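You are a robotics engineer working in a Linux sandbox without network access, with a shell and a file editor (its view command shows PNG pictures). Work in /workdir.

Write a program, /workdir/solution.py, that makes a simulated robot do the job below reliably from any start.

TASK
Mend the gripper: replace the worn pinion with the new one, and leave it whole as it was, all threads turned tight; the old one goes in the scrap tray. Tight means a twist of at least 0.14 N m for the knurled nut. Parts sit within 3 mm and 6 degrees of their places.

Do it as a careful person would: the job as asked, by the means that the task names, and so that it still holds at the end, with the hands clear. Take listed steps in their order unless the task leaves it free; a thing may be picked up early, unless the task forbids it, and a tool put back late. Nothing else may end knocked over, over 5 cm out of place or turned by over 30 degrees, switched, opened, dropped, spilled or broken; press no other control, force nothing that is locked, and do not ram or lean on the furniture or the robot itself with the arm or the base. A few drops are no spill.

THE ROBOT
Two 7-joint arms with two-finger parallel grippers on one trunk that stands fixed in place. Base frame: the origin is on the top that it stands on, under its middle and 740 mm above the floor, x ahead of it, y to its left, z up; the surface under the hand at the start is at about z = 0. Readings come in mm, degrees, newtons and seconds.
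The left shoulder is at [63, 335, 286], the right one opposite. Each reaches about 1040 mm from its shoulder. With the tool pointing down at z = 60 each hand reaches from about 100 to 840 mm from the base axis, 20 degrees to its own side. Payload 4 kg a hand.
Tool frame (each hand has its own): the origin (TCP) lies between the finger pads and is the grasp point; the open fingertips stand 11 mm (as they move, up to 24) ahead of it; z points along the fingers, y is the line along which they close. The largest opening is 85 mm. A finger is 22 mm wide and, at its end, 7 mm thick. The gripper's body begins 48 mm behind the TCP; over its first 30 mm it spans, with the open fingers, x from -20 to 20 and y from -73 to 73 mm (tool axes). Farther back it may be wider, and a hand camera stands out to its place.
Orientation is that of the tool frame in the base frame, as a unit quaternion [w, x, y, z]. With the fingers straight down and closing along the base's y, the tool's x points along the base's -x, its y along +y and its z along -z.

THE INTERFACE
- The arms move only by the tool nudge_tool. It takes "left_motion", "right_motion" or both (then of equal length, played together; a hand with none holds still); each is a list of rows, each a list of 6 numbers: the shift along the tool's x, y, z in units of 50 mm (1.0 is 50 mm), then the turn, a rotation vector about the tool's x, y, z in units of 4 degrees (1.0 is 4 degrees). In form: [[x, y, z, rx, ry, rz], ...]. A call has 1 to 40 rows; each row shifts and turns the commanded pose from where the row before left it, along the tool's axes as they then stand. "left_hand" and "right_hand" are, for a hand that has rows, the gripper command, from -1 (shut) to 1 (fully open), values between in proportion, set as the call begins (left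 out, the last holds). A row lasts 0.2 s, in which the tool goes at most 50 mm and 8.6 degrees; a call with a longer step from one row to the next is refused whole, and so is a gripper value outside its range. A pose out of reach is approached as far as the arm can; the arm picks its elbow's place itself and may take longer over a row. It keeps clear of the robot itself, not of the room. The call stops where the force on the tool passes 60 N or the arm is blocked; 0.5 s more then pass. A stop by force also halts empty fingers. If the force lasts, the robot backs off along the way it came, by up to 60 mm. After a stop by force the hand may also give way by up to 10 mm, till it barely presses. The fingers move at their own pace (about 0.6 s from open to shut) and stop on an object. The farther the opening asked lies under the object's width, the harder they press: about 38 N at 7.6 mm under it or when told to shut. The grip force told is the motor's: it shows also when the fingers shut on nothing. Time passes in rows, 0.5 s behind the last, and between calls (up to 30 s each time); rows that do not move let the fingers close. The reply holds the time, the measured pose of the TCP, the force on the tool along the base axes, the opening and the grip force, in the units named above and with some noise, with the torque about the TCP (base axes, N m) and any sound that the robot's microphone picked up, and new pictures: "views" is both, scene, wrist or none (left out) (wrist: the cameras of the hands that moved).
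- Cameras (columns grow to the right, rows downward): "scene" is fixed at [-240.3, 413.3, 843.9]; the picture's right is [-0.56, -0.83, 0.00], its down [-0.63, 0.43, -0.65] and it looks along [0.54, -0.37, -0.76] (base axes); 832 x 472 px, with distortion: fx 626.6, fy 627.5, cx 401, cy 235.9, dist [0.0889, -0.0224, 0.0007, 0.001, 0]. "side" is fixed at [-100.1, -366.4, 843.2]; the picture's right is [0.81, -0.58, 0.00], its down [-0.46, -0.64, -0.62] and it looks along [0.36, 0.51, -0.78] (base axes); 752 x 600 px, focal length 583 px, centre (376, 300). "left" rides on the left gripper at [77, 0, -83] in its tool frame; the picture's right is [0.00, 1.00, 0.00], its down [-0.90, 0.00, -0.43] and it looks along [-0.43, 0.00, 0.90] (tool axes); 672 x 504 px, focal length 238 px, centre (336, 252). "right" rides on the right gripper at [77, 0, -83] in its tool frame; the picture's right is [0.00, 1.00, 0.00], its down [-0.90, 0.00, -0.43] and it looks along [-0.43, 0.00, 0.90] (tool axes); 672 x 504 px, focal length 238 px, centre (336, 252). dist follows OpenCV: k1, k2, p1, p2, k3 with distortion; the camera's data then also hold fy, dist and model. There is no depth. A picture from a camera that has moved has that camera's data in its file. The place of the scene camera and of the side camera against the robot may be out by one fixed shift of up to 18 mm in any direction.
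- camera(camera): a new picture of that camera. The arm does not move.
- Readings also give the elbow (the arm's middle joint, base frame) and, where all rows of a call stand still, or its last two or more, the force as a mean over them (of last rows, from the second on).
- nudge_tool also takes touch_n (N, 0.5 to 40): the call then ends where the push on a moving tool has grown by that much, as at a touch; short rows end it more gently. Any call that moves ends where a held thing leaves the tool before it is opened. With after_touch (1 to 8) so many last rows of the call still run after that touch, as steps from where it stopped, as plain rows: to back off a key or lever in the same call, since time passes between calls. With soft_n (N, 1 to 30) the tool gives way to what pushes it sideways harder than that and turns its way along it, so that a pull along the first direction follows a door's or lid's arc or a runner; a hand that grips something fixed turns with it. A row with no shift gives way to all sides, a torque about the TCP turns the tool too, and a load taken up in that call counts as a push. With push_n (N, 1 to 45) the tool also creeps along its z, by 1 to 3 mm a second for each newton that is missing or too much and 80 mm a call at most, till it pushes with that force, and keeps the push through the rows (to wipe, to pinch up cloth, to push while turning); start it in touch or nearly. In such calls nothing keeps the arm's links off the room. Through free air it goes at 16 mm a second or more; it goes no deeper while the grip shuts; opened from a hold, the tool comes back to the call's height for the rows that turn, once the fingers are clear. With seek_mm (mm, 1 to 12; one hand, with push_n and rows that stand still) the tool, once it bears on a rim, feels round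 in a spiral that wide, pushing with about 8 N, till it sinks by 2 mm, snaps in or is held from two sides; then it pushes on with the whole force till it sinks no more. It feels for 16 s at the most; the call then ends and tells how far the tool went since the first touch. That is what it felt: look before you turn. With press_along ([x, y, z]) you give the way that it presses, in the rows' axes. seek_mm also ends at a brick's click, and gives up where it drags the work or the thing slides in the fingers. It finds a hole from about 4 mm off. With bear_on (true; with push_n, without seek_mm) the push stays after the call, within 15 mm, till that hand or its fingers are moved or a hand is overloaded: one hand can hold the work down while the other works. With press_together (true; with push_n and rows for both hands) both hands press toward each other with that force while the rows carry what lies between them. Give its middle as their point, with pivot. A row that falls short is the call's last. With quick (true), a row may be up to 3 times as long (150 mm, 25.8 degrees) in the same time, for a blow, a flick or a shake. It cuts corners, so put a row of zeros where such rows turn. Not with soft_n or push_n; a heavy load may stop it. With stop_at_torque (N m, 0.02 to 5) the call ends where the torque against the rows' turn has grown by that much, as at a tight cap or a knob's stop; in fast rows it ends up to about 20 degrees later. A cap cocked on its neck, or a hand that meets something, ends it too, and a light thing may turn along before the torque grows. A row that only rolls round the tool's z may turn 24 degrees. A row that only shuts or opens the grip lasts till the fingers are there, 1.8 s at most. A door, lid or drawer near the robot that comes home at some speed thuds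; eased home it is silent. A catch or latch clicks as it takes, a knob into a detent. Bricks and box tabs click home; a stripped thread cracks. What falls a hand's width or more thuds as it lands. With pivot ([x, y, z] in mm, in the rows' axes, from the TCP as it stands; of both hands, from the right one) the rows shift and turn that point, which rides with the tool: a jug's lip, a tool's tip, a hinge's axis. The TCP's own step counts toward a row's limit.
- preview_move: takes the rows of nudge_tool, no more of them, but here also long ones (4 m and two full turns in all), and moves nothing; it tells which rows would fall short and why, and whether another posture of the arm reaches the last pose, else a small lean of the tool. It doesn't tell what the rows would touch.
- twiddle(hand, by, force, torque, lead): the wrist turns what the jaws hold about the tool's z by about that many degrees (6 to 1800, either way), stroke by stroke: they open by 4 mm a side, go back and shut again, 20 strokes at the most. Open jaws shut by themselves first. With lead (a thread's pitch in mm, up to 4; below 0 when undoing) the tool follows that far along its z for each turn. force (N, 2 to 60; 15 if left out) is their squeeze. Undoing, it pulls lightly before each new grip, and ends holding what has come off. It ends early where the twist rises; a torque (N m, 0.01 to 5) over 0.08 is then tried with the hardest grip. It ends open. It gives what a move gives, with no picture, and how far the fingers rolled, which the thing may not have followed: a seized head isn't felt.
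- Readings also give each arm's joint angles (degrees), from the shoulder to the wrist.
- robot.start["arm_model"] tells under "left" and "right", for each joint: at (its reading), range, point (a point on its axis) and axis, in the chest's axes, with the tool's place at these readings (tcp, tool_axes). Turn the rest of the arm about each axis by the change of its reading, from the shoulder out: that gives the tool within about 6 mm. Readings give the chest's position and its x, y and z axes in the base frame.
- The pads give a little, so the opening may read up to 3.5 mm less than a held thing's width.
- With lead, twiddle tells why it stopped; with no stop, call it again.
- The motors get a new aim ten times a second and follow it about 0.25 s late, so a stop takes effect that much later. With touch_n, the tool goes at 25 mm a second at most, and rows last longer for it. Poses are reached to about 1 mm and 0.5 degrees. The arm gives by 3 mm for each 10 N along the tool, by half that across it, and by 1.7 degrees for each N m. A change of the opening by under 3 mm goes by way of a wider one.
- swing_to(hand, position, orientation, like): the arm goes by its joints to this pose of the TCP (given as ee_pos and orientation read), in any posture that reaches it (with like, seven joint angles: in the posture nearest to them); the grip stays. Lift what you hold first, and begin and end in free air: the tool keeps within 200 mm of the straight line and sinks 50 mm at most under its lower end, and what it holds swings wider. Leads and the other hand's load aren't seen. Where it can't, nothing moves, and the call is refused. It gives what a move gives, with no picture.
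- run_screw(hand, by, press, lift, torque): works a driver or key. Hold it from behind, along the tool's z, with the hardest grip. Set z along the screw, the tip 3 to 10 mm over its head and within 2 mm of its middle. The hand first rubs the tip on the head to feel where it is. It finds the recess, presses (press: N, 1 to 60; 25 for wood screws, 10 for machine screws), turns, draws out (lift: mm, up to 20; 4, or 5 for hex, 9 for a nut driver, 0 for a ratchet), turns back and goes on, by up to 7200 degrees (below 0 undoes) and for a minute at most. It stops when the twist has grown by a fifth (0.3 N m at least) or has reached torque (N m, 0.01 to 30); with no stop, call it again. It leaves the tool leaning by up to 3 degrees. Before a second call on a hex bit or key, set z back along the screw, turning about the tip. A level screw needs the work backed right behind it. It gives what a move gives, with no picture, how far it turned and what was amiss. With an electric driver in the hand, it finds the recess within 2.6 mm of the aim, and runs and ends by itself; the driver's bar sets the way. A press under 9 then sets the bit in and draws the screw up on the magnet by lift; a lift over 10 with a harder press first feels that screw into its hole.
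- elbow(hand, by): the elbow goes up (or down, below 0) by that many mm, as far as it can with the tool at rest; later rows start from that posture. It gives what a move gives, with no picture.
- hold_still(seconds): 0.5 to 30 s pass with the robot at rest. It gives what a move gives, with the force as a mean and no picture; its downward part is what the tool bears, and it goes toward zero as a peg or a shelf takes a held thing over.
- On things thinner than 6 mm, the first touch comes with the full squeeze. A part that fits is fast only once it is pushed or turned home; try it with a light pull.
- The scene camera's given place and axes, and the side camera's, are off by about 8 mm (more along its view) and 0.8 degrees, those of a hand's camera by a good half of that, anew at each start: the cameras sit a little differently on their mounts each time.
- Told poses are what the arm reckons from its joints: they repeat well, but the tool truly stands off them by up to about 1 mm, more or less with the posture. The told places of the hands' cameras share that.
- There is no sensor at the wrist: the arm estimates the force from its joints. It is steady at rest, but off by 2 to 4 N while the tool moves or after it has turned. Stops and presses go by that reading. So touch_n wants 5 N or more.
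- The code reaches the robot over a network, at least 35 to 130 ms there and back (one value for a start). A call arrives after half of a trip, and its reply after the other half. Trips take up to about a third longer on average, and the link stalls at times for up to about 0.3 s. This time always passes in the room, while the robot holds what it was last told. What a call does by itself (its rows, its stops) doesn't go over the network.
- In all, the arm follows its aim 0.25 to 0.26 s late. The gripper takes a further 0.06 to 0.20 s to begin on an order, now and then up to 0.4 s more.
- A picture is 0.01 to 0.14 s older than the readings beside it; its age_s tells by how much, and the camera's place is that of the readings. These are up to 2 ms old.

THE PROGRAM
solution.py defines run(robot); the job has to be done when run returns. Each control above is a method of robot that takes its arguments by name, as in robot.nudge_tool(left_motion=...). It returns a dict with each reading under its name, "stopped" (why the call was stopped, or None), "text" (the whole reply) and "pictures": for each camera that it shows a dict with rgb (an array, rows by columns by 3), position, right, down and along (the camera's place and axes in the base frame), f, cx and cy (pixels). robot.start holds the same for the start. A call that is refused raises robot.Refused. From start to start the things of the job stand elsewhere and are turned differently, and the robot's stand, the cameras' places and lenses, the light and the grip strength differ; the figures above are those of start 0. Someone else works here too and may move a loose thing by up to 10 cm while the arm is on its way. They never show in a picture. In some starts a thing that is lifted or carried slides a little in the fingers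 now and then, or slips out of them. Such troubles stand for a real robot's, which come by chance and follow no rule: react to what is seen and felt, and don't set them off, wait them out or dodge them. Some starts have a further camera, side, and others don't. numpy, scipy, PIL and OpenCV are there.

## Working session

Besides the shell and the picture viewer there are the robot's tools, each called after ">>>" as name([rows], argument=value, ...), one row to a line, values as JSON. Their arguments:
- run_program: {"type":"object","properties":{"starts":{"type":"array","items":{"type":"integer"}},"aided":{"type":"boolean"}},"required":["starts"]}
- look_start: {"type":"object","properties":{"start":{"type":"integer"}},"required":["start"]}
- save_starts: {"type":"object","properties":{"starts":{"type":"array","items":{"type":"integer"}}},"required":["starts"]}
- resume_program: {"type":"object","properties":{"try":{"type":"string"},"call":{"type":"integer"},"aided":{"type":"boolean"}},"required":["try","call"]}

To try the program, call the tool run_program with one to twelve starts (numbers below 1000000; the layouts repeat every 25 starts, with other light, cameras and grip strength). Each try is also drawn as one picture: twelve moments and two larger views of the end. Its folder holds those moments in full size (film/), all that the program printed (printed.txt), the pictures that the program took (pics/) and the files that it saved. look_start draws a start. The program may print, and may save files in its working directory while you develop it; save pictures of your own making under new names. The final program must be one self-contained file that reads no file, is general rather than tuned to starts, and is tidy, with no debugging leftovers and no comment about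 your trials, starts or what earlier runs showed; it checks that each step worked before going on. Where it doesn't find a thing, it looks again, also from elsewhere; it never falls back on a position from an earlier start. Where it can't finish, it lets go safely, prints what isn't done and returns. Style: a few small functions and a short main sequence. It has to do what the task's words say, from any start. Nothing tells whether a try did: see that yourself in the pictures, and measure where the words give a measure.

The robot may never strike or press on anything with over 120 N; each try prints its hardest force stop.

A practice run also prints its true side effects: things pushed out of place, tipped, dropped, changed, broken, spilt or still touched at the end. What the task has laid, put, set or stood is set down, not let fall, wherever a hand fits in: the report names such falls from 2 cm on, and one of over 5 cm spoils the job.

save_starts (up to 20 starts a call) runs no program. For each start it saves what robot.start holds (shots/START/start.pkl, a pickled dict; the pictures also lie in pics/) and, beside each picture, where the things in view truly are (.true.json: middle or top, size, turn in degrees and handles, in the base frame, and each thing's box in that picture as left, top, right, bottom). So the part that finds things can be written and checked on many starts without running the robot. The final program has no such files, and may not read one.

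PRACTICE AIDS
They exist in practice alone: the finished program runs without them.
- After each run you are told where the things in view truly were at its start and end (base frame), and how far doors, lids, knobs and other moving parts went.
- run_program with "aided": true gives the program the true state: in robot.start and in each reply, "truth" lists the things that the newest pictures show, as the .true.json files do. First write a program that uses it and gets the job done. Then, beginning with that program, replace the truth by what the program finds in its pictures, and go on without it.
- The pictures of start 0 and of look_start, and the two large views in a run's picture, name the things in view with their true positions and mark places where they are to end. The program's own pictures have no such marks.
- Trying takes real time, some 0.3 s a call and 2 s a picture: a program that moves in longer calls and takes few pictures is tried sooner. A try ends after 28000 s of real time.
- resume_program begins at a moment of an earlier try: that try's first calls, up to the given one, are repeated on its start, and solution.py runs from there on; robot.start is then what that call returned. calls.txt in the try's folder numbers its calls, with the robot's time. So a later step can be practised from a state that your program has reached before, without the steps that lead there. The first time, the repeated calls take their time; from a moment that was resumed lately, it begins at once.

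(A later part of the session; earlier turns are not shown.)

```bash
cd /workdir && ls && wc -l src/*.py && cat build.sh && cat src/a_base.py
```

```text
__pycache__
base.py
build.sh
e1.py
e2.py
e3.py
e4.py
e5.py
e6.py
e7.py
ed.py
m_motion.py
mk.sh
mont.py
moves.py
pics
runs
shots
solution.py
src
src_v1
start0
summ.py
t_cal.py
t_dim.py
t_dim2.py
t_dim3.py
t_drop.py
t_fallen.py
t_fit.py
t_grasp.py
t_ground.py
t_lib.py
t_lying.py
t_show.py
t_tri.py
t_tumb.py
tools.py
tr.sh
v
x_drop.py
x_survey.py
x_torque.py
   57 src/a_base.py
  182 src/b_vision.py
  149 src/c_motion.py
  157 src/d_parts.py
   83 src/dev.py
  313 src/e_bench.py
  408 src/f_job.py
 1349 total
#!/bin/bash
# build.sh [extra files]: development build
cd /workdir; cat src/a_base.py src/b_vision.py src/c_motion.py src/d_parts.py src/e_bench.py src/f_job.py src/dev.py "$@" > solution.py; python -m py_compile solution.py && wc -l solution.py
"""Mend the bench gripper: swap its worn pinion for the new one and screw it together again.

Lengths are in mm and angles in degrees, in the robot's base frame.
"""
import contextlib
import itertools
import math
from dataclasses import dataclass, field

import cv2
import numpy as np
from scipy import ndimage, optimize
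from scipy.spatial.transform import Rotation

UP = np.array([0.0, 0.0, 1.0])
STILL = [0.0] * 6
YAWS = np.arange(0, 360, 15.0)


class Trouble(Exception):
    """The job cannot go on."""


class Mishap(Trouble):
    """A step did not work, but can be tried again."""


# ---------------------------------------------------------------- geometry

def turn(rotvec):
    return Rotation.from_rotvec(rotvec, degrees=True).as_matrix()


def heading(yaw):
    return np.array([np.cos(np.radians(yaw)), np.sin(np.radians(yaw)), 0.0])


def bearing_of(vector):
    return np.degrees(np.arctan2(vector[1], vector[0]))


def angle_between(a, b):
    return np.degrees(np.arctan2(np.linalg.norm(np.cross(a, b), axis=-1), np.sum(a * b, axis=-1)))


def wrap(angle, period=360.0):
    return (angle + period / 2) % period - period / 2


def at_height(point, z):
    return np.array([point[0], point[1], z], float)


def apart(a, b):
    """Distance as seen from above."""
    return np.linalg.norm(np.asarray(a)[..., :2] - np.asarray(b)[..., :2], axis=-1)
```

```bash
cd /workdir && cat src/b_vision.py
```

```text
# ---------------------------------------------------------------- pictures

MAT_RGB = np.array([62.0, 98.0, 78.0])
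COLOURS = {  # hue, its spread, range of saturation, least value
    "mat": (145, 40, (0.17, 0.7), 15),
    "blue": (216, 20, (0.55, 1.0), 30),
    "red": (5, 14, (0.4, 1.0), 50),
    "gold": (44, 16, (0.45, 1.0), 45),
    "brown": (25, 20, (0.35, 1.0), 15),
    "grey": (0, 180, (0.0, 0.17), 50),
}


def sample(image, pixels, interpolation=cv2.INTER_LINEAR):
    """The image's values at pixels that are given as complex numbers: column + row * 1j."""
    pixels = np.atleast_2d(pixels).astype(np.complex64)
    return cv2.remap(np.asarray(image, np.float32), pixels.real.copy(), pixels.imag.copy(), interpolation)


def blurred(image, sigma):
    return cv2.GaussianBlur(np.asarray(image, np.float32), (0, 0), sigma)


class View:
    """A hand camera's picture, its colours balanced on the green mat."""

    def __init__(self, picture, mount, gap):
        self.picture, self.mount = picture, mount
        self.rgb = picture["rgb"].astype(np.float32)
        rows, columns = np.indices(self.rgb.shape[:2])
        below, aside = rows - picture["cy"], abs(columns - picture["cx"]) - gap
        self.own = (below > 190) | ((below > 15) & (aside > -15) & (aside < 35 + 1.6 * below))  # the hand itself
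        mat = self.coloured("mat")
        if mat.mean() > 0.02:
            self.rgb *= np.float32(MAT_RGB / np.median(self.rgb[mat], axis=0))

    def camera(self):
        """Place and axes of the camera, corrected for how it sits on its mount."""
        told = np.column_stack([self.picture[name] for name in ("right", "down", "along")])
        return self.picture["position"] + told @ self.mount[:3], told @ turn(self.mount[3:])

    def project(self, points):
        place, axes = self.camera()
        x, y, depth = np.moveaxis((points - place) @ axes, -1, 0)
        return (x + 1j * y) * self.picture["f"] / np.maximum(depth, 1e-3) + self.picture["cx"] + 1j * self.picture["cy"]

    def scale_at(self, point):
        """Pixels to the millimetre."""
        return self.picture["f"] / np.linalg.norm(point - self.camera()[0])

    def sample(self, image, points):
        return sample(image, self.project(points))

    def coloured(self, colour):
        hue, saturation, value = cv2.split(cv2.cvtColor(blurred(self.rgb, 0.8), cv2.COLOR_RGB2HSV))
        middle, spread, (palest, richest), darkest = COLOURS[colour]
        shade = (saturation >= palest) & (saturation <= richest) & (value > darkest)
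        return (abs(wrap(hue - middle)) <= spread) & shade

    def things(self, colours):
        """Where anything but the hand shows one of these colours."""
        return np.any([self.coloured(colour) for colour in colours], axis=0) & ~self.own

    def shows(self, colours, point):
        return self.sample(blurred(self.things(colours), 12 * self.scale_at(point)), point).item() > 0.04


class Edges:
    """The edges that a view shows round a point, as doubled directions of length near 1 where they are clear."""

    def __init__(self, view, point, radius, blurs):
        half = int(1.5 * radius * view.scale_at(point)) + 12
        self.view, self.corner = view, np.round(view.project(point)) - half * (1 + 1j)
        steps = np.arange(4 * half) / 2 + 0.25
        image = blurred(sample(np.log(view.rgb + 20), self.corner + steps + 1j * steps[:, None], cv2.INTER_CUBIC), 1.2)
        slope = cv2.Sobel(image, -1, 1, 0, scale=0.25) + 1j * cv2.Sobel(image, -1, 0, 1, scale=0.25)
        edges = (slope ** 2).sum(axis=2)
        edges /= cv2.dilate(abs(edges), np.ones((7, 7))) + 0.05 ** 2
        edges = np.dstack([edges.real, edges.imag])
        self.fields = {blur: blurred(edges, 2 * blur) * math.hypot(1, blur / 0.7) if blur else edges for blur in blurs}

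    def match(self, points, tangents, blur):
        """For each model point, how well the picture shows an edge along its tangent (-1 to 1)."""
        pixels = self.view.project(points)
        way = (self.view.project(points + 0.1 * tangents) - pixels) ** 2
        seen = sample(self.fields[blur], 2 * (pixels - self.corner) - (0.5 + 0.5j))
        return -(seen[..., 0] * way.real + seen[..., 1] * way.imag) / (abs(way) + 1e-12)


def blob_among(spots, views, colours, radius):
    """The spot that all views show best as a blob of these colours, or None."""
    strengths = []
    for view in views:
        mask, sigma = view.things(colours), radius * view.scale_at(spots.mean(axis=0))
        strengths.append(view.sample(blurred(mask, 0.5 * sigma) - blurred(mask, 1.5 * sigma), spots)[0])
    strength = np.mean(strengths, axis=0) + np.min(strengths, axis=0)
    note("blob", spots[strength.argmax()], strength.max())
    return spots[strength.argmax()] if strength.max() > 0.25 else None


# ---------------------------------------------------------------- shapes and their poses

@dataclass
class Fit:
    place: np.ndarray
    axes: np.ndarray
    match: float = 0.0  # share of the shape's edges that the pictures show

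    def carry(self, points):
        """From the shape's own frame to the one that it is placed in."""
        return self.place + points @ self.axes.T

    @property
    def tilt(self):
        return angle_between(self.axes[:, 2], UP)

    @property
    def yaw(self):
        return bearing_of(self.axes[:, 0])


def outline(radius, x0, x1, z):
    """Points and tangents round a circle that is drawn out from x0 to x1."""
    angles = np.linspace(0, 2 * np.pi, 4 * round(radius), endpoint=False) + 0.01
    points = [(radius * np.cos(a) + (x1 if np.cos(a) > 0 else x0), radius * np.sin(a), z) for a in angles]
    tangents = [(-np.sin(a), np.cos(a), 0) for a in angles]
    flanks = [(x, y, z) for x in np.arange(x0 + 1, x1, 2.0) for y in (-radius, radius)]
    return np.array(points + flanks), np.array(tangents + [(1, 0, 0)] * len(flanks))


class Shape:
    """A solid with its origin in the middle of its top face."""

    def __init__(self, prisms, rims):
        self.prisms = prisms  # radius, x from, x to, z from, z to
        self.rims = [outline(*rim) for rim in rims]  # the edges that pictures show well when it stands upright
        self.ends = [outline(r, x0, x1, z) for r, x0, x1, *heights in prisms for z in heights]
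        self.hull = np.vstack([points[::3] for points, _ in self.ends or self.rims])

    def holds(self, points):
        x, y, z = np.moveaxis(points, -1, 0)
        inside = np.zeros(x.shape, bool)
        for r, x0, x1, z0, z1 in self.prisms:
            inside |= (np.hypot(x - np.clip(x, x0, x1), y) < r - 0.1) & (z > z0 + 0.1) & (z < z1 - 0.1)
        return inside

    def edges(self, fit, eye):
        """Points and tangents, in the shape's own frame, of the edges that show from the eye in this pose."""
        eye, lines = (eye - fit.place) @ fit.axes, self.rims
        if fit.tilt > 30:
            aside = heading(bearing_of(eye) + 90)
            sides = np.array([side * r * aside + z * UP for r, x0, x1, z0, z1 in self.prisms if x0 == x1
                              for side in (-1, 1) for z in np.arange(z0 + 0.5, z1, 0.6)])
            lines = lines + self.ends + [(sides, np.tile(UP, (len(sides), 1)))]
        points, tangents = (np.vstack(part) for part in zip(*lines))
        rays = (eye - points) / np.linalg.norm(eye - points, axis=1, keepdims=True)
        shown = ~self.holds(points + rays * np.geomspace(1, 50, 16)[:, None, None]).any(axis=0)
        return points[shown], tangents[shown]


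def fit_shape(shape, views, guesses, shift, twist=(0, 0, 0), blurs=(1.5, 0), batches=6):
    """The pose near one of the guesses, within these shifts and twists, at which the shape's edges show best."""
    radius = np.linalg.norm(shape.hull, axis=1).max() + max(shift)
    pictures = [Edges(view, guesses[0].place, radius, blurs) for view in views]
    random, ranges = np.random.default_rng(0), np.array([*shift, *twist], float)

    def search(guess):
        edges = [shape.edges(guess, view.camera()[0]) for view in views]
        steps = random.uniform(-1, 1, (batches, 400, 6)) * ranges
        for blur, spread in zip(np.repeat(blurs, 3), np.geomspace(0.12, 0.012, 3 * len(blurs))):
            matches = np.concatenate([matches_at(guess, batch, edges, blur) for batch in steps])
            best = steps.reshape(-1, 6)[np.argsort(-matches)[:20]]
            steps = (np.repeat(best, 20, axis=0) + random.normal(0, spread, (400, 6)) * ranges)[None]
        return Fit(guess.place + best[0, :3], turn(best[0, 3:]) @ guess.axes, matches.max())

    def matches_at(guess, steps, edges, blur):
        places, axes = guess.place + steps[:, None, :3], (turn(steps[:, 3:]) @ guess.axes).mT
        return np.hstack([picture.match(places + points @ axes, tangents @ axes, blur)
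                          for picture, (points, tangents) in zip(pictures, edges)]).mean(axis=1)

    return max(map(search, guesses), key=lambda fit: fit.match)
```

```bash
cd /workdir && cat src/c_motion.py
```

```text
# ---------------------------------------------------------------- hands
# A pose is (x, y, z, yaw, pitch, roll). With all angles at 0 the fingers point down and close
# along y, and the camera stands toward -x. A positive pitch leans the wrist away from the camera.

FINGERTIP = 23.0  # ahead of the TCP
CAMERA = np.array([77.0, 0.0, -83.0])  # in the tool frame
WRIST = 309.5  # behind the TCP
REACH = (258.0, 712.0)  # of the wrist from the shoulder
ROLL_RANGE = 125.0  # of the last joint, to either side


def pose_at(point, yaw, pitch=0.0):
    return np.array([*point, yaw, pitch, 0.0], float)


def raised(pose, by):
    return pose + [0, 0, by, 0, 0, 0]


def tool_axes(poses):
    return Rotation.from_euler("ZYX", np.asarray(poses)[..., 3:], degrees=True).as_matrix() * [-1, 1, -1]


def rows_between(a, b, step=35.0, spin=8.0):
    """Rows of nudge_tool for a straight move from pose a to pose b."""
    change = b - a
    if np.allclose(np.delete(change, 3), 0) and np.allclose(a[4:], 0):
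        spin = max(spin, 23.0)
    count = int(np.ceil(max(np.linalg.norm(change[:3]) / step, np.abs(change[3:]).sum() / spin, 1)))
    poses = a + np.outer(np.arange(count + 1) / count, change)
    axes = tool_axes(poses)
    shifts = np.einsum("nij,ni->nj", axes[:-1], np.diff(np.round(poses[:, :3] - a[:3], 1), axis=0))
    turns = Rotation.from_matrix(axes[:-1].mT @ axes[1:]).as_rotvec(degrees=True)
    return np.hstack([shifts / 50, turns / 4]).tolist()


class Hand:
    """One arm with its gripper and camera. `aim` is the commanded pose."""

    def __init__(self, robot, side):
        self.robot, self.side, self.reply = robot, side, robot.start
        self.outward = 1 if side == "left" else -1
        chest = np.array(robot.start["chest position"])
        self.base, self.shoulder = chest + np.array(robot.start["arm_model"][side]["point"][:2])
        self.mount = np.zeros(6)
        self.calibrated = False
        self.aim = self.pose()

    def read(self, name):
        return np.array(self.reply[f"{self.side}_{name}"])

    def pose(self):
        axes = Rotation.from_quat(np.roll(self.read("orientation"), -1)).as_matrix() * [-1, 1, -1]
        return self.unwound(np.r_[self.read("ee_pos"), Rotation.from_matrix(axes).as_euler("ZYX", degrees=True)])

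    def easy_yaw(self, point):
        """The yaw at which the last joint is in the middle of its range."""
        return bearing_of(np.asarray(point)[:3] - self.base) - 180

    def unwound(self, pose):
        easy = self.easy_yaw(pose)
        return np.r_[pose[:3], easy + wrap(pose[3] - easy), pose[4:]]

    def within_reach(self, pose):
        stretch = np.linalg.norm(pose[:3] - WRIST * tool_axes(pose)[:, 2] - self.shoulder)
        return REACH[0] < stretch < REACH[1] and abs(wrap(pose[3] - self.easy_yaw(pose))) <= ROLL_RANGE

    def can_follow(self, path):
        rows = [row for a, b in itertools.pairwise([self.aim, *path]) if not np.allclose(a, b)
                for row in rows_between(a, b, 400, 60)] or [STILL]
        return "fall short" not in self.robot.preview_move(**{f"{self.side}_motion": rows})["text"]

    def play(self, rows, gap=None, **options):
        """Run the rows; returns why they were stopped, or None."""
        if gap is not None:
            options[f"{self.side}_hand"] = float(np.clip(gap / 42.5 - 1, -1, 1))
        self.reply = self.robot.nudge_tool(**{f"{self.side}_motion": rows}, **options)
        stopped = self.reply["stopped"]
        if stopped:
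            self.aim = self.pose()
        if stopped and "left the tool" in stopped:
            raise Mishap("it slipped out of the fingers")
        return stopped

    def move(self, path, gap=None, step=35.0):
        """Go through free air along these poses, pausing where the way up or down meets the way across."""
        rows, upright = [], None
        for a, b in itertools.pairwise([self.aim, *path]):
            if not np.allclose(a, b):
                if rows and upright != (apart(a, b) < 1):
                    rows.append(STILL)
                rows += rows_between(a, b, step)
                upright = apart(a, b) < 1
        rows.append(STILL)
        stopped = any(self.play(rows[first:first + 40], gap) for first in range(0, len(rows), 40))
        error = np.abs(self.pose() - path[-1])
        if stopped or error[:3].max() > 5 or error[3:].max() > 4:
            self.aim = self.pose()
            raise Mishap(f"the {self.side} hand did not get where it was sent")
        self.aim = path[-1]

    def settle(self):
        """Make up for what the arm falls short of its aim."""
        if np.abs(self.pose() - self.aim).max() > 0.35:
            self.play(rows_between(self.pose(), self.aim) + [STILL])

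    def feel_to(self, z, step=2.0, force=6.0):
        """Move straight up or down to z, or till the hand meets something; returns the height reached."""
        goal = raised(self.aim, z - self.aim[2])
        stopped = self.play(rows_between(self.aim, goal, max(step, abs(z - self.aim[2]) / 39)), touch_n=force)
        reached = self.read("ee_pos")[2]
        self.aim = raised(goal, reached - z) if stopped else goal
        return reached

    def set_gap(self, gap):
        self.play([STILL], gap)
        return float(self.read("finger_gap"))

    def look(self):
        return View(self.robot.camera(camera=self.side)["pictures"][self.side], self.mount, self.read("finger_gap"))

    def raise_elbow(self):
        """The elbow wanders round the line from shoulder to wrist; bring it back to the top."""
        line = self.aim[:3] - WRIST * tool_axes(self.aim)[:, 2] - self.shoulder
        arm, top = (np.cross(line, np.cross(vector, line)) / (line @ line) for vector in (self.read("elbow") - self.shoulder, UP))
        top *= np.linalg.norm(arm) / np.linalg.norm(top)
        if angle_between(arm, top) > 20 + 0.3 * abs(self.aim[3] - self.easy_yaw(self.aim)):
            self.reply = self.robot.elbow(hand=self.side, by=float(top[2] - arm[2]))

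    def is_flipped(self):
        """Whether a lean has bent the wrist through to its other side, where it cannot roll as planned."""
        twist, bend = self.read("joint angles")[4:6]
        return abs(twist) > 100 or bend < 0

    def swing_home(self):
        """From whatever posture, go high up to the arm's own side with the elbow up and the wrist unwound."""
        self.move([raised(self.aim, max(0, 350 - self.aim[2]))])
        home = self.home()
        azimuth = -self.outward * (home[3] + 180)
        quaternion = np.roll(Rotation.from_matrix(tool_axes(home)).as_quat(), 1)
        self.reply = self.robot.swing_to(hand=self.side, position=home[:3].tolist(), orientation=quaternion.tolist(),
                                         like=[float(azimuth), 0, 0, 95, 0, 85, 0])
        self.aim = self.pose() if self.reply["stopped"] else home

    def home(self):
        point = at_height(self.base + [270, 130 * self.outward, 0], 360)
        return pose_at(point, self.easy_yaw(point))
```

```bash
cd /workdir && cat src/d_parts.py
```

```text
# ---------------------------------------------------------------- the parts

@dataclass
class Kind:
    shape: Shape
    colours: tuple
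    hold: float  # how far the fingertips reach down over it
    seat: float  # height of its top when fitted
    lead: float  # how far it slides on to get there
    rests: tuple  # the tilts at which it can lie on a flat surface
    period: float = 0.0  # turn after which it fits again; 0 if it is round

    @property
    def width(self):
        return 2 * self.shape.prisms[0][0]

    @property
    def height(self):
        return -self.shape.hull[:, 2].min()

    @property
    def radius(self):
        return max(apart(self.shape.hull, [0, 0]).max(), 14.0)

    @property
    def area(self):
        return max(np.pi * r * r + 2 * r * (x1 - x0) for r, x0, x1, *_ in self.shape.prisms)


STUD = 37.0  # from the axle
THREAD = 6.0  # turns, of 1 mm each, from tight till a nut is free
STROKE = 220.0  # how far the wrist turns a nut with one grip
TIGHTENING = 0.27  # N m; 0.14 counts as tight
NUT_SHAPE = Shape([(10.9, 0, 0, -12, 0), (6.9, 0, 0, -30, -12)], [(10.6, 0, 0, 0)])
BRIDGE_RIMS = [(14.8, 0, 0, -1), (17, -30, 30, -12), (17, -30, 30, -18), (3.6, -STUD, -STUD, -12), (3.6, STUD, STUD, -12)]
BRIDGE_SHAPE = Shape([(14.8, 0, 0, -12, -1), (17, -30, 30, -18, -12)], BRIDGE_RIMS)
BEARING_SHAPE = Shape([(11, 0, 0, -7, 0)], [(radius, 0, 0, z) for radius in (5.4, 8.7, 10.8) for z in (0, -7)])
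PINION_SHAPE = Shape([(7.9, 0, 0, -12, -0.8), (13.5, 0, 0, -22, -12)],
                     [(7.9, 0, 0, -0.8), (3.6, 0, 0, -0.8), (3.6, 0, 0, -22)])
LID_SHAPE = Shape(BRIDGE_SHAPE.prisms + [(10.6, x, x, 6, 18) for x in (-STUD, STUD)],  # the bridge with its nuts
                  BRIDGE_RIMS[:2] + [(10.6, x, x, 18) for x in (-STUD, STUD)])
NUT = Kind(NUT_SHAPE, ("grey",), hold=15, seat=88, lead=10, rests=(0, 78, 90, 180))
BRIDGE = Kind(BRIDGE_SHAPE, ("blue",), hold=9.5, seat=70, lead=15, rests=(0,), period=180)
BEARING = Kind(BEARING_SHAPE, ("red", "grey"), hold=5.5, seat=55, lead=8, rests=(0, 90))
NEW_PINION = Kind(PINION_SHAPE, ("gold",), hold=9, seat=48, lead=30, rests=(0, 90, 116, 180), period=30)
WORN_PINION = Kind(PINION_SHAPE, ("brown",), hold=9, seat=48, lead=30, rests=NEW_PINION.rests)
HOUSING_BLOCKS = [  # half length along the studs, half length along the racks, least distance from the axle, top
    (55, 85, 0, 10), (48, 62, 0, 40), (4, 4, 0, 56), (12, 48, 33, 78), (44, 7, 30, 67)]


@dataclass
class Piece:
    name: str
    kind: Kind
    stud: int = 0  # which stud it goes on; 0 for the axle
    fit: Fit = None  # where it was last known to be
    seated: bool = False
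    misses: list = field(default_factory=list)  # grasps that did not get it

    @property
    def hull(self):
        return self.fit.carry(self.kind.shape.hull)

    @property
    def middle(self):
        return self.fit.carry(-UP * self.kind.height / 2)

    @property
    def handle(self):
        """Width, lower end and upper end of the part to be gripped: the uppermost one."""
        radius, _, _, low, high = self.kind.shape.prisms[-1 if self.fit.tilt > 150 else 0]
        return 2 * radius, low, high


def tumbled(kind, middle, axes, tilts):
    """Poses, tilted every way, in which a piece may lie with its middle at this point."""
    turns = [turn(tilt * heading(way)) @ axes for tilt in tilts
             for way in np.linspace(0, 360, max(1, round(16 * np.sin(np.radians(tilt)))), endpoint=False)]
    return [Fit(middle + turned[:, 2] * kind.height / 2, turned) for turned in turns]


def tooth_yaw(views, place):
    """The direction of one of the twelve teeth of an upright new pinion."""
    angles = np.arange(0, 360, 2.5)
    ring = place - 12 * UP + np.array([[r * heading(a) for a in angles] for r in (10.5, 11.5, 12.5)])
    gold = sum(view.sample(view.rgb[..., 0] - view.rgb[..., 2], ring).sum(axis=0) for view in views)
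    return np.angle(gold @ np.exp(12j * np.radians(angles)), deg=True) / 12


# ---------------------------------------------------------------- the bench from above

class Ground:
    """A map of where the mat lies bare, and of how high the things on it may be."""
    CELL, CORNER, CELLS = 2.0, np.array([-160.0, -560.0]), (390, 620)
    CLUTTER, TALL, FAR = 32.0, 275.0, 440.0

    def __init__(self):
        self.points = np.dstack([np.indices(self.CELLS).transpose(1, 2, 0) * self.CELL + self.CORNER, np.zeros(self.CELLS)])
        self.bare = np.zeros(self.CELLS, bool)

    def learn(self, view):
        pixels, eye = view.project(self.points), view.camera()[0]
        plain = (apart(self.points, eye) < 0.3 * eye[2]) & (pixels.imag > 2) & (pixels.imag < 170)
        mat = ndimage.binary_opening(view.things(["mat"]))
        self.bare = (sample(mat, pixels) > 0.5) | (self.bare & ~plain)

    def cell(self, points):
        index = np.clip(np.round((np.asarray(points)[..., :2] - self.CORNER) / self.CELL), 0, np.array(self.CELLS) - 1)
        return tuple(np.moveaxis(index.astype(int), -1, 0))

    def bare_round(self, point, radius):
        """The share of a circle round the point that runs over bare mat."""
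        return self.bare[self.cell(point + radius * np.array([heading(yaw) for yaw in YAWS]))].mean()

    def off_limits(self):
        """Wide stretches without mat: the leaflet, what lies beyond the mat and what has not been seen."""
        covered = cv2.morphologyEx(np.uint8(~self.bare), cv2.MORPH_CLOSE, np.ones((5, 5)))
        wide = cv2.morphologyEx(covered, cv2.MORPH_OPEN, np.ones((81, 81)))
        wide = cv2.dilate(wide, np.ones((35, 35))) & cv2.morphologyEx(covered, cv2.MORPH_OPEN, np.ones((21, 21)))
        return (wide > 0) | (self.points[..., 0] > self.FAR)

    def heights(self):
        """What is off limits ahead is taken to slope up as the leaflet does, and to end in a wall."""
        rows, off_limits = np.arange(self.CELLS[0])[:, None], self.off_limits()
        depth = (rows - np.maximum.accumulate(np.where(off_limits & (self.points[..., 0] > 0), 0, rows))) * self.CELL
        depth = ndimage.maximum_filter(depth, (1, 25)) * off_limits
        covered = cv2.morphologyEx(np.uint8(~self.bare), cv2.MORPH_OPEN, np.ones((3, 3)))
        heights = np.maximum(np.minimum(2.5 * depth, self.TALL), covered * self.CLUTTER)
        heights[self.points[..., 0] > self.FAR + 110] = 900
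        return heights

    def patches(self, view, colour, z, area):
        """Patches of a colour at this height, each with the doubt that it is a thing of this area alone on the mat."""
        mask = view.sample(view.things([colour]), self.points + z * UP) > 0.5
        labels, _ = ndimage.label(ndimage.binary_closing(mask, iterations=2))
        misfits = np.abs(np.log(np.bincount(labels.ravel()) * self.CELL ** 2 / area))
        off_limits, found = self.off_limits(), []
        for label in np.flatnonzero(misfits[1:] < 1.8) + 1:
            points = self.points[labels == label]
            middle = points.mean(axis=0)
            if not off_limits[self.cell(middle)]:
                doubt = 100 * (1 - self.bare_round(middle, apart(points, middle).max() + 14) + max(0, misfits[label] - 0.6))
                along = np.linalg.svd(points - middle, full_matrices=False)[2][0]
                found.append((doubt, Fit(at_height(middle, z), turn(UP * bearing_of(along)))))
        return found


def hand_points(gap):
    """Points on the outside of the two fingers, and of the rest of the hand, in the tool frame."""
    fingers = [(x, side * (gap / 2 + out), z) for side in (-1, 1) for x in (-11, 0, 11)
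               for out, z in ((0, FINGERTIP), (8, FINGERTIP), (16, 0))]
    knuckles = [(x, y * min(gap / 2 + 20 + 0.45 * back, 73), -back) for back in (20, 35, 50, 62)
                for x in np.array([-1, 1]) * min(0.5 * back + 2, 22) for y in (-1, -0.65, -0.3, 0.3, 0.65, 1)]
    body = [45 * heading(angle) - back * UP for angle in range(0, 360, 30) for back in (75, 92, 110, 130, 160, 200, 250, 310)]
    camera = [(x, y, -65) for x in (55, 78, 102) for y in (-30, -10, 10, 30)]
    return np.array(fingers, float), np.array(knuckles + body + camera, float)
```

```bash
cd /workdir && cat src/e_bench.py
```

```text
# ---------------------------------------------------------------- getting about

PITCHES = (0, -10, 10, -20, 20, -30, 30, 40, 50, 58)
PITCH_RANGE = (-32.0, 60.0)  # beyond it, the camera or the hand's body comes too near the mat
STEADY = 11.0  # the tilt from which a piece still settles upright
LOOK_GAP = 70.0
TRUNK_FOOT = 110.0
LOOKOUTS = [  # hand, x, y, turn of the wrist, pitch
    ("right", 300, -170, 0, 0), ("right", 250, 30, 0, 0), ("right", 230, 230, 0, 20), ("right", 220, -100, -80, 0),
    ("right", 200, 130, 0, -15), ("right", 350, 100, 0, 0), ("right", 330, -300, 0, 0),
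    ("left", 330, 440, 0, 0), ("left", 300, 200, 0, 0), ("left", 180, 60, 0, 0)]


class Bench:
    """The two hands, and what is known of the things in front of them."""

    def __init__(self, robot):
        self.robot = robot
        self.hands = {side: Hand(robot, side) for side in ("right", "left")}
        self.hand = self.hands["right"]
        self.ground = Ground()
        self.views = []  # the last few pictures
        self.housing = None  # its x runs through the studs, its y along the racks
        self.pieces = []
        self.load = None  # the piece in the hand
        self.grip = None  # its pose in the tool frame

    def look(self):
        self.views = self.views[-3:] + [self.hand.look()]
        return self.views[-1]

    def look_out(self, side, x, y, roll, pitch):
        """Add a picture from high up to the map; returns it in a list that is empty if the hand cannot get there."""
        self.use(self.hands[side])
        if not self.travel(pose_at((x, y, 325), self.hand.easy_yaw((x, y, 0)) + roll, pitch), LOOK_GAP):
            return []
        self.ground.learn(self.look())
        return self.views[-1:]

    def heights(self, without=None):
        """How high things stand on each cell of the map."""
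        points, heights = self.ground.points, self.ground.heights()
        if without is not None and without.fit is not None:
            heights[(apart(points, without.middle) < without.kind.radius + 14) & (heights <= Ground.CLUTTER)] = 0
        if self.housing is not None:
            x, y, _ = np.abs((points - self.housing.place) @ self.housing.axes).transpose(2, 0, 1)
            for half_x, half_y, inner, top in HOUSING_BLOCKS:
                heights[(x < half_x) & (y < half_y) & (np.hypot(x, y) >= inner)] = top
        for piece in self.pieces:
            if piece.fit is not None and piece is not without and piece is not self.load:
                under = apart(points, piece.middle) < piece.kind.radius
                heights[under] = np.maximum(heights[under], piece.hull[:, 2].max())
        trunk = (apart(points, [0, 0]) < 54) | ((points[..., 0] < 78) & (abs(points[..., 1]) < 36))  # its foot and bracket
        heights[trunk] = TRUNK_FOOT
        return ndimage.maximum_filter(heights, 3)

    def overlaps(self, poses, gap, heights):
        """For each pose, how far the fingers with their load, and the rest of the hand, dip into what is there."""
        fingers, rest = hand_points(gap)
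        if self.load:
            fingers = np.vstack([fingers, self.grip.carry(self.load.kind.shape.hull)])
        places = [poses[:, None, :3] + points @ tool_axes(poses).mT for points in (fingers, rest)]
        return [heights[self.ground.cell(points)] - points[..., 2] for points in places]

    def path_over(self, stops, gap, heights):
        """Poses along straight legs through the stops, each raised above what stands on or near the way."""
        legs = []
        for a, b in itertools.pairwise(stops):
            count = np.clip(np.ceil(max(apart(a, b) / 34, np.abs(b - a)[3:].sum() / 15.8)), 1, 32 // (len(stops) - 1))
            legs.append(np.linspace(a, b, 3 * int(count), endpoint=False))
        poses = np.vstack([*legs, stops[-1]])
        needed = poses[:, 2] + np.hstack(self.overlaps(poses, gap, heights)).max(axis=1) + 12
        z = np.maximum(poses[:, 2], ndimage.maximum_filter1d(needed, 9))
        poses[:, 2] = np.minimum(np.maximum.accumulate(z), np.maximum.accumulate(z[::-1])[::-1])
        return [*poses[::3], stops[-1]]

    def travel(self, goal, gap=None, hover=0.0):
        """Go over whatever is in the way to `hover` above the goal; False if the arm cannot."""
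        hand, heights = self.hand, np.maximum(self.heights(), Ground.CLUTTER - 6)
        if hand.is_flipped() and not self.load:
            hand.swing_home()
        goal = hand.unwound(goal)
        end = raised(goal, hover)
        middle = (hand.aim + end) / 2
        detours = [[], [(260, np.clip(middle[1], -120, 180), middle[2])], [(230, 50, 250)]]
        paths = [self.path_over([hand.aim, *(pose_at(point, hand.easy_yaw(point)) for point in detour), end],
                                gap or hand.read("finger_gap"), heights) for detour in detours]
        for path in sorted(paths, key=lambda path: np.abs(np.diff([hand.aim, *path], axis=0)).sum()):
            if hand.can_follow(path + [goal]):
                hand.move(path, gap)
                hand.raise_elbow()
                if hover:
                    hand.settle()
                return True
        return False

    def ranked(self, hand, poses, gap, costs=0.0, target=None):
        """Those of the poses that the hand can take, the easiest first."""
        heights, poses = self.heights(without=target), np.array(poses).reshape(-1, 6)
        for other in self.hands.values():
            heights[apart(self.ground.points, other.base) < 54] = 400
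        fingers, rest = self.overlaps(poses, gap, heights)
        strains = [0.02 * abs(wrap(pose[3] - hand.easy_yaw(pose))) + 0.5 * abs(pose[4]) for pose in poses]
        costs = costs + np.maximum(fingers, 0).mean(axis=1) + 0.1 * np.maximum(rest.max(axis=1) + 40, 0) + strains
        clear = (fingers.max(axis=1) <= Ground.CLUTTER + 1) & (rest.max(axis=1) < -5)
        return [poses[index] for index in np.argsort(costs) if clear[index] and hand.within_reach(poses[index])]

    def reach(self, poses, gap=None, hover=0.0, **preferences):
        """Bring the hand to `hover` above the easiest of these poses; returns that pose, or None."""
        poses = self.ranked(self.hand, poses, gap or self.hand.read("finger_gap"), **preferences)
        for index in np.unique(np.geomspace(1, len(poses), 24).astype(int)) - 1 if poses else ():
            if self.travel(poses[index], gap, hover):
                return self.hand.unwound(poses[index])
        return None

    def hands_for(self, point):
        """The hands in the order in which they suit for taking something there; the right one is preferred."""
        poses = np.array([pose_at(at_height(point, max(point[2], 45)), yaw, pitch) for yaw in YAWS for pitch in PITCHES])
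        poses[:, :3] -= FINGERTIP * tool_axes(poses)[:, :, 2]
        leans = {hand: min([abs(pose[4]) for pose in self.ranked(hand, poses, 30)], default=99) for hand in self.hands.values()}
        return sorted(leans, key=lambda hand: leans[hand] - 15 * (hand.side == "right") - 10 * (hand is self.hand))

    def use(self, hand):
        """Work with this hand from now on; the other one gets out of its way."""
        if hand is not self.hand:
            if not self.travel(self.hand.home()):
                raise Trouble("an arm cannot get out of the other one's way")
            self.hand = hand
            if not hand.calibrated and all(piece.seated for piece in self.pieces if piece.kind is NUT):
                calibrate(self, self.housing)


# ---------------------------------------------------------------- finding things

def survey(bench):
    """Bring both arms into a known posture, map the bench and measure where the housing stands."""
    waiting = [bench.hands["left"], bench.hands["right"]]
    for hand in waiting * 2:
        with contextlib.suppress(bench.robot.Refused):
            if hand in waiting:
                hand.swing_home()
                waiting.remove(hand)
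    if waiting:
        raise Trouble("the arms cannot be brought into their working posture")
    views = []
    for lookout in [lookout for lookout in LOOKOUTS if lookout[0] == "right"]:
        views += bench.look_out(*lookout)
        guesses = [(doubt + 0.3 * apart(guess.place, view.camera()[0]), guess) for view in views if len(views) >= 3
                   for doubt, guess in bench.ground.patches(view, "blue", BRIDGE.seat - 8, BRIDGE.area)]
        for _, guess in sorted(guesses, key=lambda pair: pair[0])[:2]:
            bench.housing = calibrate(bench, guess)
            if bench.housing:
                bench.ground, bench.views = Ground(), views
                for view in views:
                    bench.ground.learn(view)
                return
    raise Trouble("the gripper to be mended was not found")


def calibrate(bench, guess):
    """Look at the bridge and its nuts from all round, to learn how the camera sits; returns the housing's pose or None."""
    hand, sightings = bench.hand, []
    marks = np.array([(-STUD, 0, 18), (STUD, 0, 18), (0, 0, -1)])
    rings = [Shape([], [(radius, 0, 0, 0)]) for radius in (10.6, 10.6, 14.8)]
    lid = Fit(at_height(guess.place, BRIDGE.seat), guess.axes)
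    for back, aside, z, roll in [(20, 0, 240, 0), (40, 45, 175, 55), (0, 0, 135, 110), (50, -25, 135, 45),
                                 (0, 0, 135, -10), (30, -45, 175, -60), (0, 0, 135, -110), (40, 0, 135, -70)]:
        yaw = hand.easy_yaw(lid.place) + roll
        pose = pose_at(at_height(lid.place, z) + turn(UP * yaw) @ [back, aside, 0], yaw)
        if not hand.within_reach(pose) or not bench.travel(pose, 85):
            continue
        view = hand.look()
        seen = fit_shape(LID_SHAPE, [view], [lid], (20, 20, 15), (0, 0, 7), blurs=(4, 1.5, 0))
        note("lid", seen.place, seen.yaw, seen.match)
        if seen.match > 0.25:
            fits = [fit_shape(ring, [view], [Fit(mark, np.eye(3))], (1.5, 1.5, 0), blurs=(0,), batches=1)
                    for ring, mark in zip(rings, seen.carry(marks))]
            sightings.append((view, view.project(np.array([fit.place for fit in fits]))))
            lid = Fit(at_height(seen.place, BRIDGE.seat), seen.axes) if len(sightings) == 1 else lid
        elif not sightings:
            break

    def errors(unknown):
        hand.mount[:] = unknown[:6]
        points = Fit(at_height(unknown[6:8], BRIDGE.seat), turn(UP * unknown[8])).carry(marks)
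        misses = np.concatenate([view.project(points) - pixels for view, pixels in sightings])
        return np.r_[misses.real, misses.imag, unknown[:3] / 20, unknown[3:6] / 2]

    if len(sightings) >= 4:
        best = optimize.least_squares(errors, np.r_[np.zeros(6), lid.place[:2], lid.yaw], loss="soft_l1", f_scale=0.5).x
        note("calibration", best, np.median(np.abs(errors(best))), np.abs(errors(best)).max())
        if np.median(np.abs(errors(best))) < 0.7:
            hand.calibrated = True
            return Fit(at_height(best[6:8], 0), turn(UP * best[8]))
    hand.mount[:] = 0
    return None


def look_at(bench, point, views):
    """Add a close picture of the point to these views, from a side that differs from theirs."""
    offsets = np.array([(0, 0, 55), (55, 0, 70), (30, 70, 70), (30, -70, 70)])  # of the point in the tool frame
    poses = np.array([pose_at(point, yaw, pitch) for _ in offsets for yaw in YAWS for pitch in (0, -15, 15, 30)])
    axes, offsets, heights = tool_axes(poses), np.repeat(offsets, len(poses) // len(offsets), axis=0), bench.heights()
    poses[:, :3] -= np.einsum("nij,nj->ni", axes, offsets)
    poses[:, 2] += np.clip(bench.overlaps(poses, LOOK_GAP, heights)[0].max(axis=1) + 14, 0, 80)
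    rays = poses[:, :3] + axes @ CAMERA - point
    sight = point + np.linspace(0.2, 1, 17)[:, None, None] * rays
    hidden = (ndimage.maximum_filter(heights, 7)[bench.ground.cell(sight)] > np.maximum(sight[..., 2], Ground.CLUTTER)).any(axis=0)
    costs = 25 * hidden + 0.04 * apart(offsets, [0, 0]) + 0.3 * np.maximum(angle_between(rays, UP) - 32, 0)
    for view in views:
        costs += 0.4 * np.maximum(48 - angle_between(rays, view.camera()[0] - point), 0)
    if bench.reach(poses, LOOK_GAP, costs=costs) is not None:
        views.append(bench.look())


def fit_fallen(kind, views, middle, axes, least_match):
    """The pose of a piece that lies flat in one of its ways, or else leans on something."""
    for tilts, lean in ((kind.rests, 0), (np.arange(0, max(45, *kind.rests) + 1, 22.5), 13)):
        fit = fit_shape(kind.shape, views, tumbled(kind, middle, axes, tilts), (7, 7, 8), (lean, lean, 13), (3, 1.5), batches=2)
        fit = fit_shape(kind.shape, views, [fit], (2, 2, 2), (0.6 * lean, 0.6 * lean, 5), (1.5, 1), batches=2)
        note("fallen", fit.place, fit.axes[:, 2], fit.match)
        if fit.match > least_match:
            return fit if fit.tilt > 7 else Fit(fit.place, turn(UP * fit.yaw), fit.match)
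    return None


def measure(bench, piece, guess, views):
    """Look closely at a place, adding the pictures to these views; returns the pose of the piece there, or None."""
    kind, upright = piece.kind, turn(UP * guess.yaw)
    twist = (0, 0, 12 * (kind is BRIDGE))
    bench.use(bench.hands_for(guess.place)[0])
    for _ in range(2):
        look_at(bench, guess.place, views)
    if len(views) < 2:
        return None
    fit = fit_shape(kind.shape, views, [guess], (9, 9, 9), twist)
    note("upright", piece.name, fit.place, fit.tilt, fit.match)
    if fit.match > 0.38 and fit.tilt < 1:
        return fit
    for _ in range(2):
        if sum(view.shows(kind.colours, guess.place) for view in views) == 1:  # something hides it from one side
            look_at(bench, guess.place, views)
    views[:] = [view for view in views if view.shows(kind.colours, guess.place)]
    spots = at_height(guess.place, 0) + np.mgrid[-30:31:2.5, -30:31:2.5, 3:100:2.5].reshape(3, -1).T
    spots = spots[spots[:, 2] < bench.heights(without=piece)[bench.ground.cell(spots)] + kind.height + 8]
    blob = blob_among(spots, views, kind.colours, kind.radius) if len(views) >= 2 else None
    if blob is None:
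        return None
    fit = fit_shape(kind.shape, views, [Fit(blob + UP * kind.height / 2, upright)], (7, 7, 15), twist, batches=10)
    if fit.match > 0.38:
        return fit
    look_at(bench, blob, views)
    return fit_fallen(kind, views, blob, upright, 0.32 - 0.09 * bench.ground.bare_round(blob, kind.radius + 14) ** 2)


def guesses_for(bench, piece):
    """Places where the piece may be: where it last was, then where its colour shows from ever more lookouts."""
    kind, last, found = piece.kind, piece.fit, []
    near = (last or bench.housing).place
    lookouts = sorted(LOOKOUTS, key=lambda lookout: apart(lookout[1:3], near) + 400 * (lookout[0] == "left"))
    others = [other.middle for other in bench.pieces if other is not piece and other.fit is not None]
    tried = [near] if last else []
    if last:
        yield last
    for patience, lookout in zip(itertools.count(125, 5), [None, *lookouts, "again"]):
        if lookout == "again":
            patience, tried = 250, []
        for view in bench.views if lookout in (None, "again") else bench.look_out(*lookout):
            found += [(doubt + (min(apart(patch.place, near), 200) * 0.4 if last else 0), patch) for colour in kind.colours
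                      for doubt, patch in bench.ground.patches(view, colour, 0.7 * kind.height, kind.area)]
        heights = bench.heights(without=piece)
        for doubt, patch in sorted(found, key=lambda pair: pair[0]):
            new = all(apart(patch.place, place) > 18 for place in tried + others)
            if doubt < patience and new and heights[bench.ground.cell(patch.place)] < TRUNK_FOOT:
                note("guess", piece.name, patch.place, doubt)
                tried.append(patch.place)
                yield Fit(at_height(patch.place, kind.height), patch.axes)


def locate(bench, piece):
    """Find a piece and measure its pose."""
    twins = [other for other in bench.pieces if other is not piece and other.kind.shape is piece.kind.shape and other.fit]
    for guess in itertools.islice(guesses_for(bench, piece), 16):
        views = []
        fit = measure(bench, piece, guess, views)
        note("locate", piece.name, guess.place, (fit or guess).place, (fit or guess).yaw, (fit or guess).tilt, fit and fit.match, truth_of(bench, piece, fit or guess))
        if fit and all(apart(fit.place, twin.fit.place) > 12 for twin in twins):
            if piece.kind is NEW_PINION and fit.tilt < 1:
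                fit.axes = turn(UP * tooth_yaw(views, fit.place))
            piece.fit = fit
            bottom = piece.hull[:, 2].min()
            fit.place[2] -= bottom if abs(bottom) < 2 else 0  # it lies on the mat
            return
    raise Trouble(f"the {piece.name} was not found")


def seen_at(bench, piece, fit, within):
    """Whether a new picture shows the piece upright within so many millimetres of this pose."""
    seen = fit_shape(piece.kind.shape, [bench.look()], [fit], (within + 2, within + 2, 0), (0, 0, 3), batches=2)
    note("seen_at", piece.name, fit.place, seen.place - fit.place, seen.match, truth_of(bench, piece, fit))
    return seen.match > 0.25 and apart(seen.place, fit.place) < within


def find_tray(bench):
    area = 130 * 100
    for lookout in sorted(LOOKOUTS, key=lambda lookout: (lookout[0] == "left", lookout[2] > 0, -lookout[2])):
        for view in bench.look_out(*lookout):
            for doubt, patch in sorted(bench.ground.patches(view, "red", 8, area), key=lambda pair: pair[0]):
                note("tray", patch.place, doubt)
                if doubt < 60:
                    return patch.place
    raise Trouble("the scrap tray was not found")
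```

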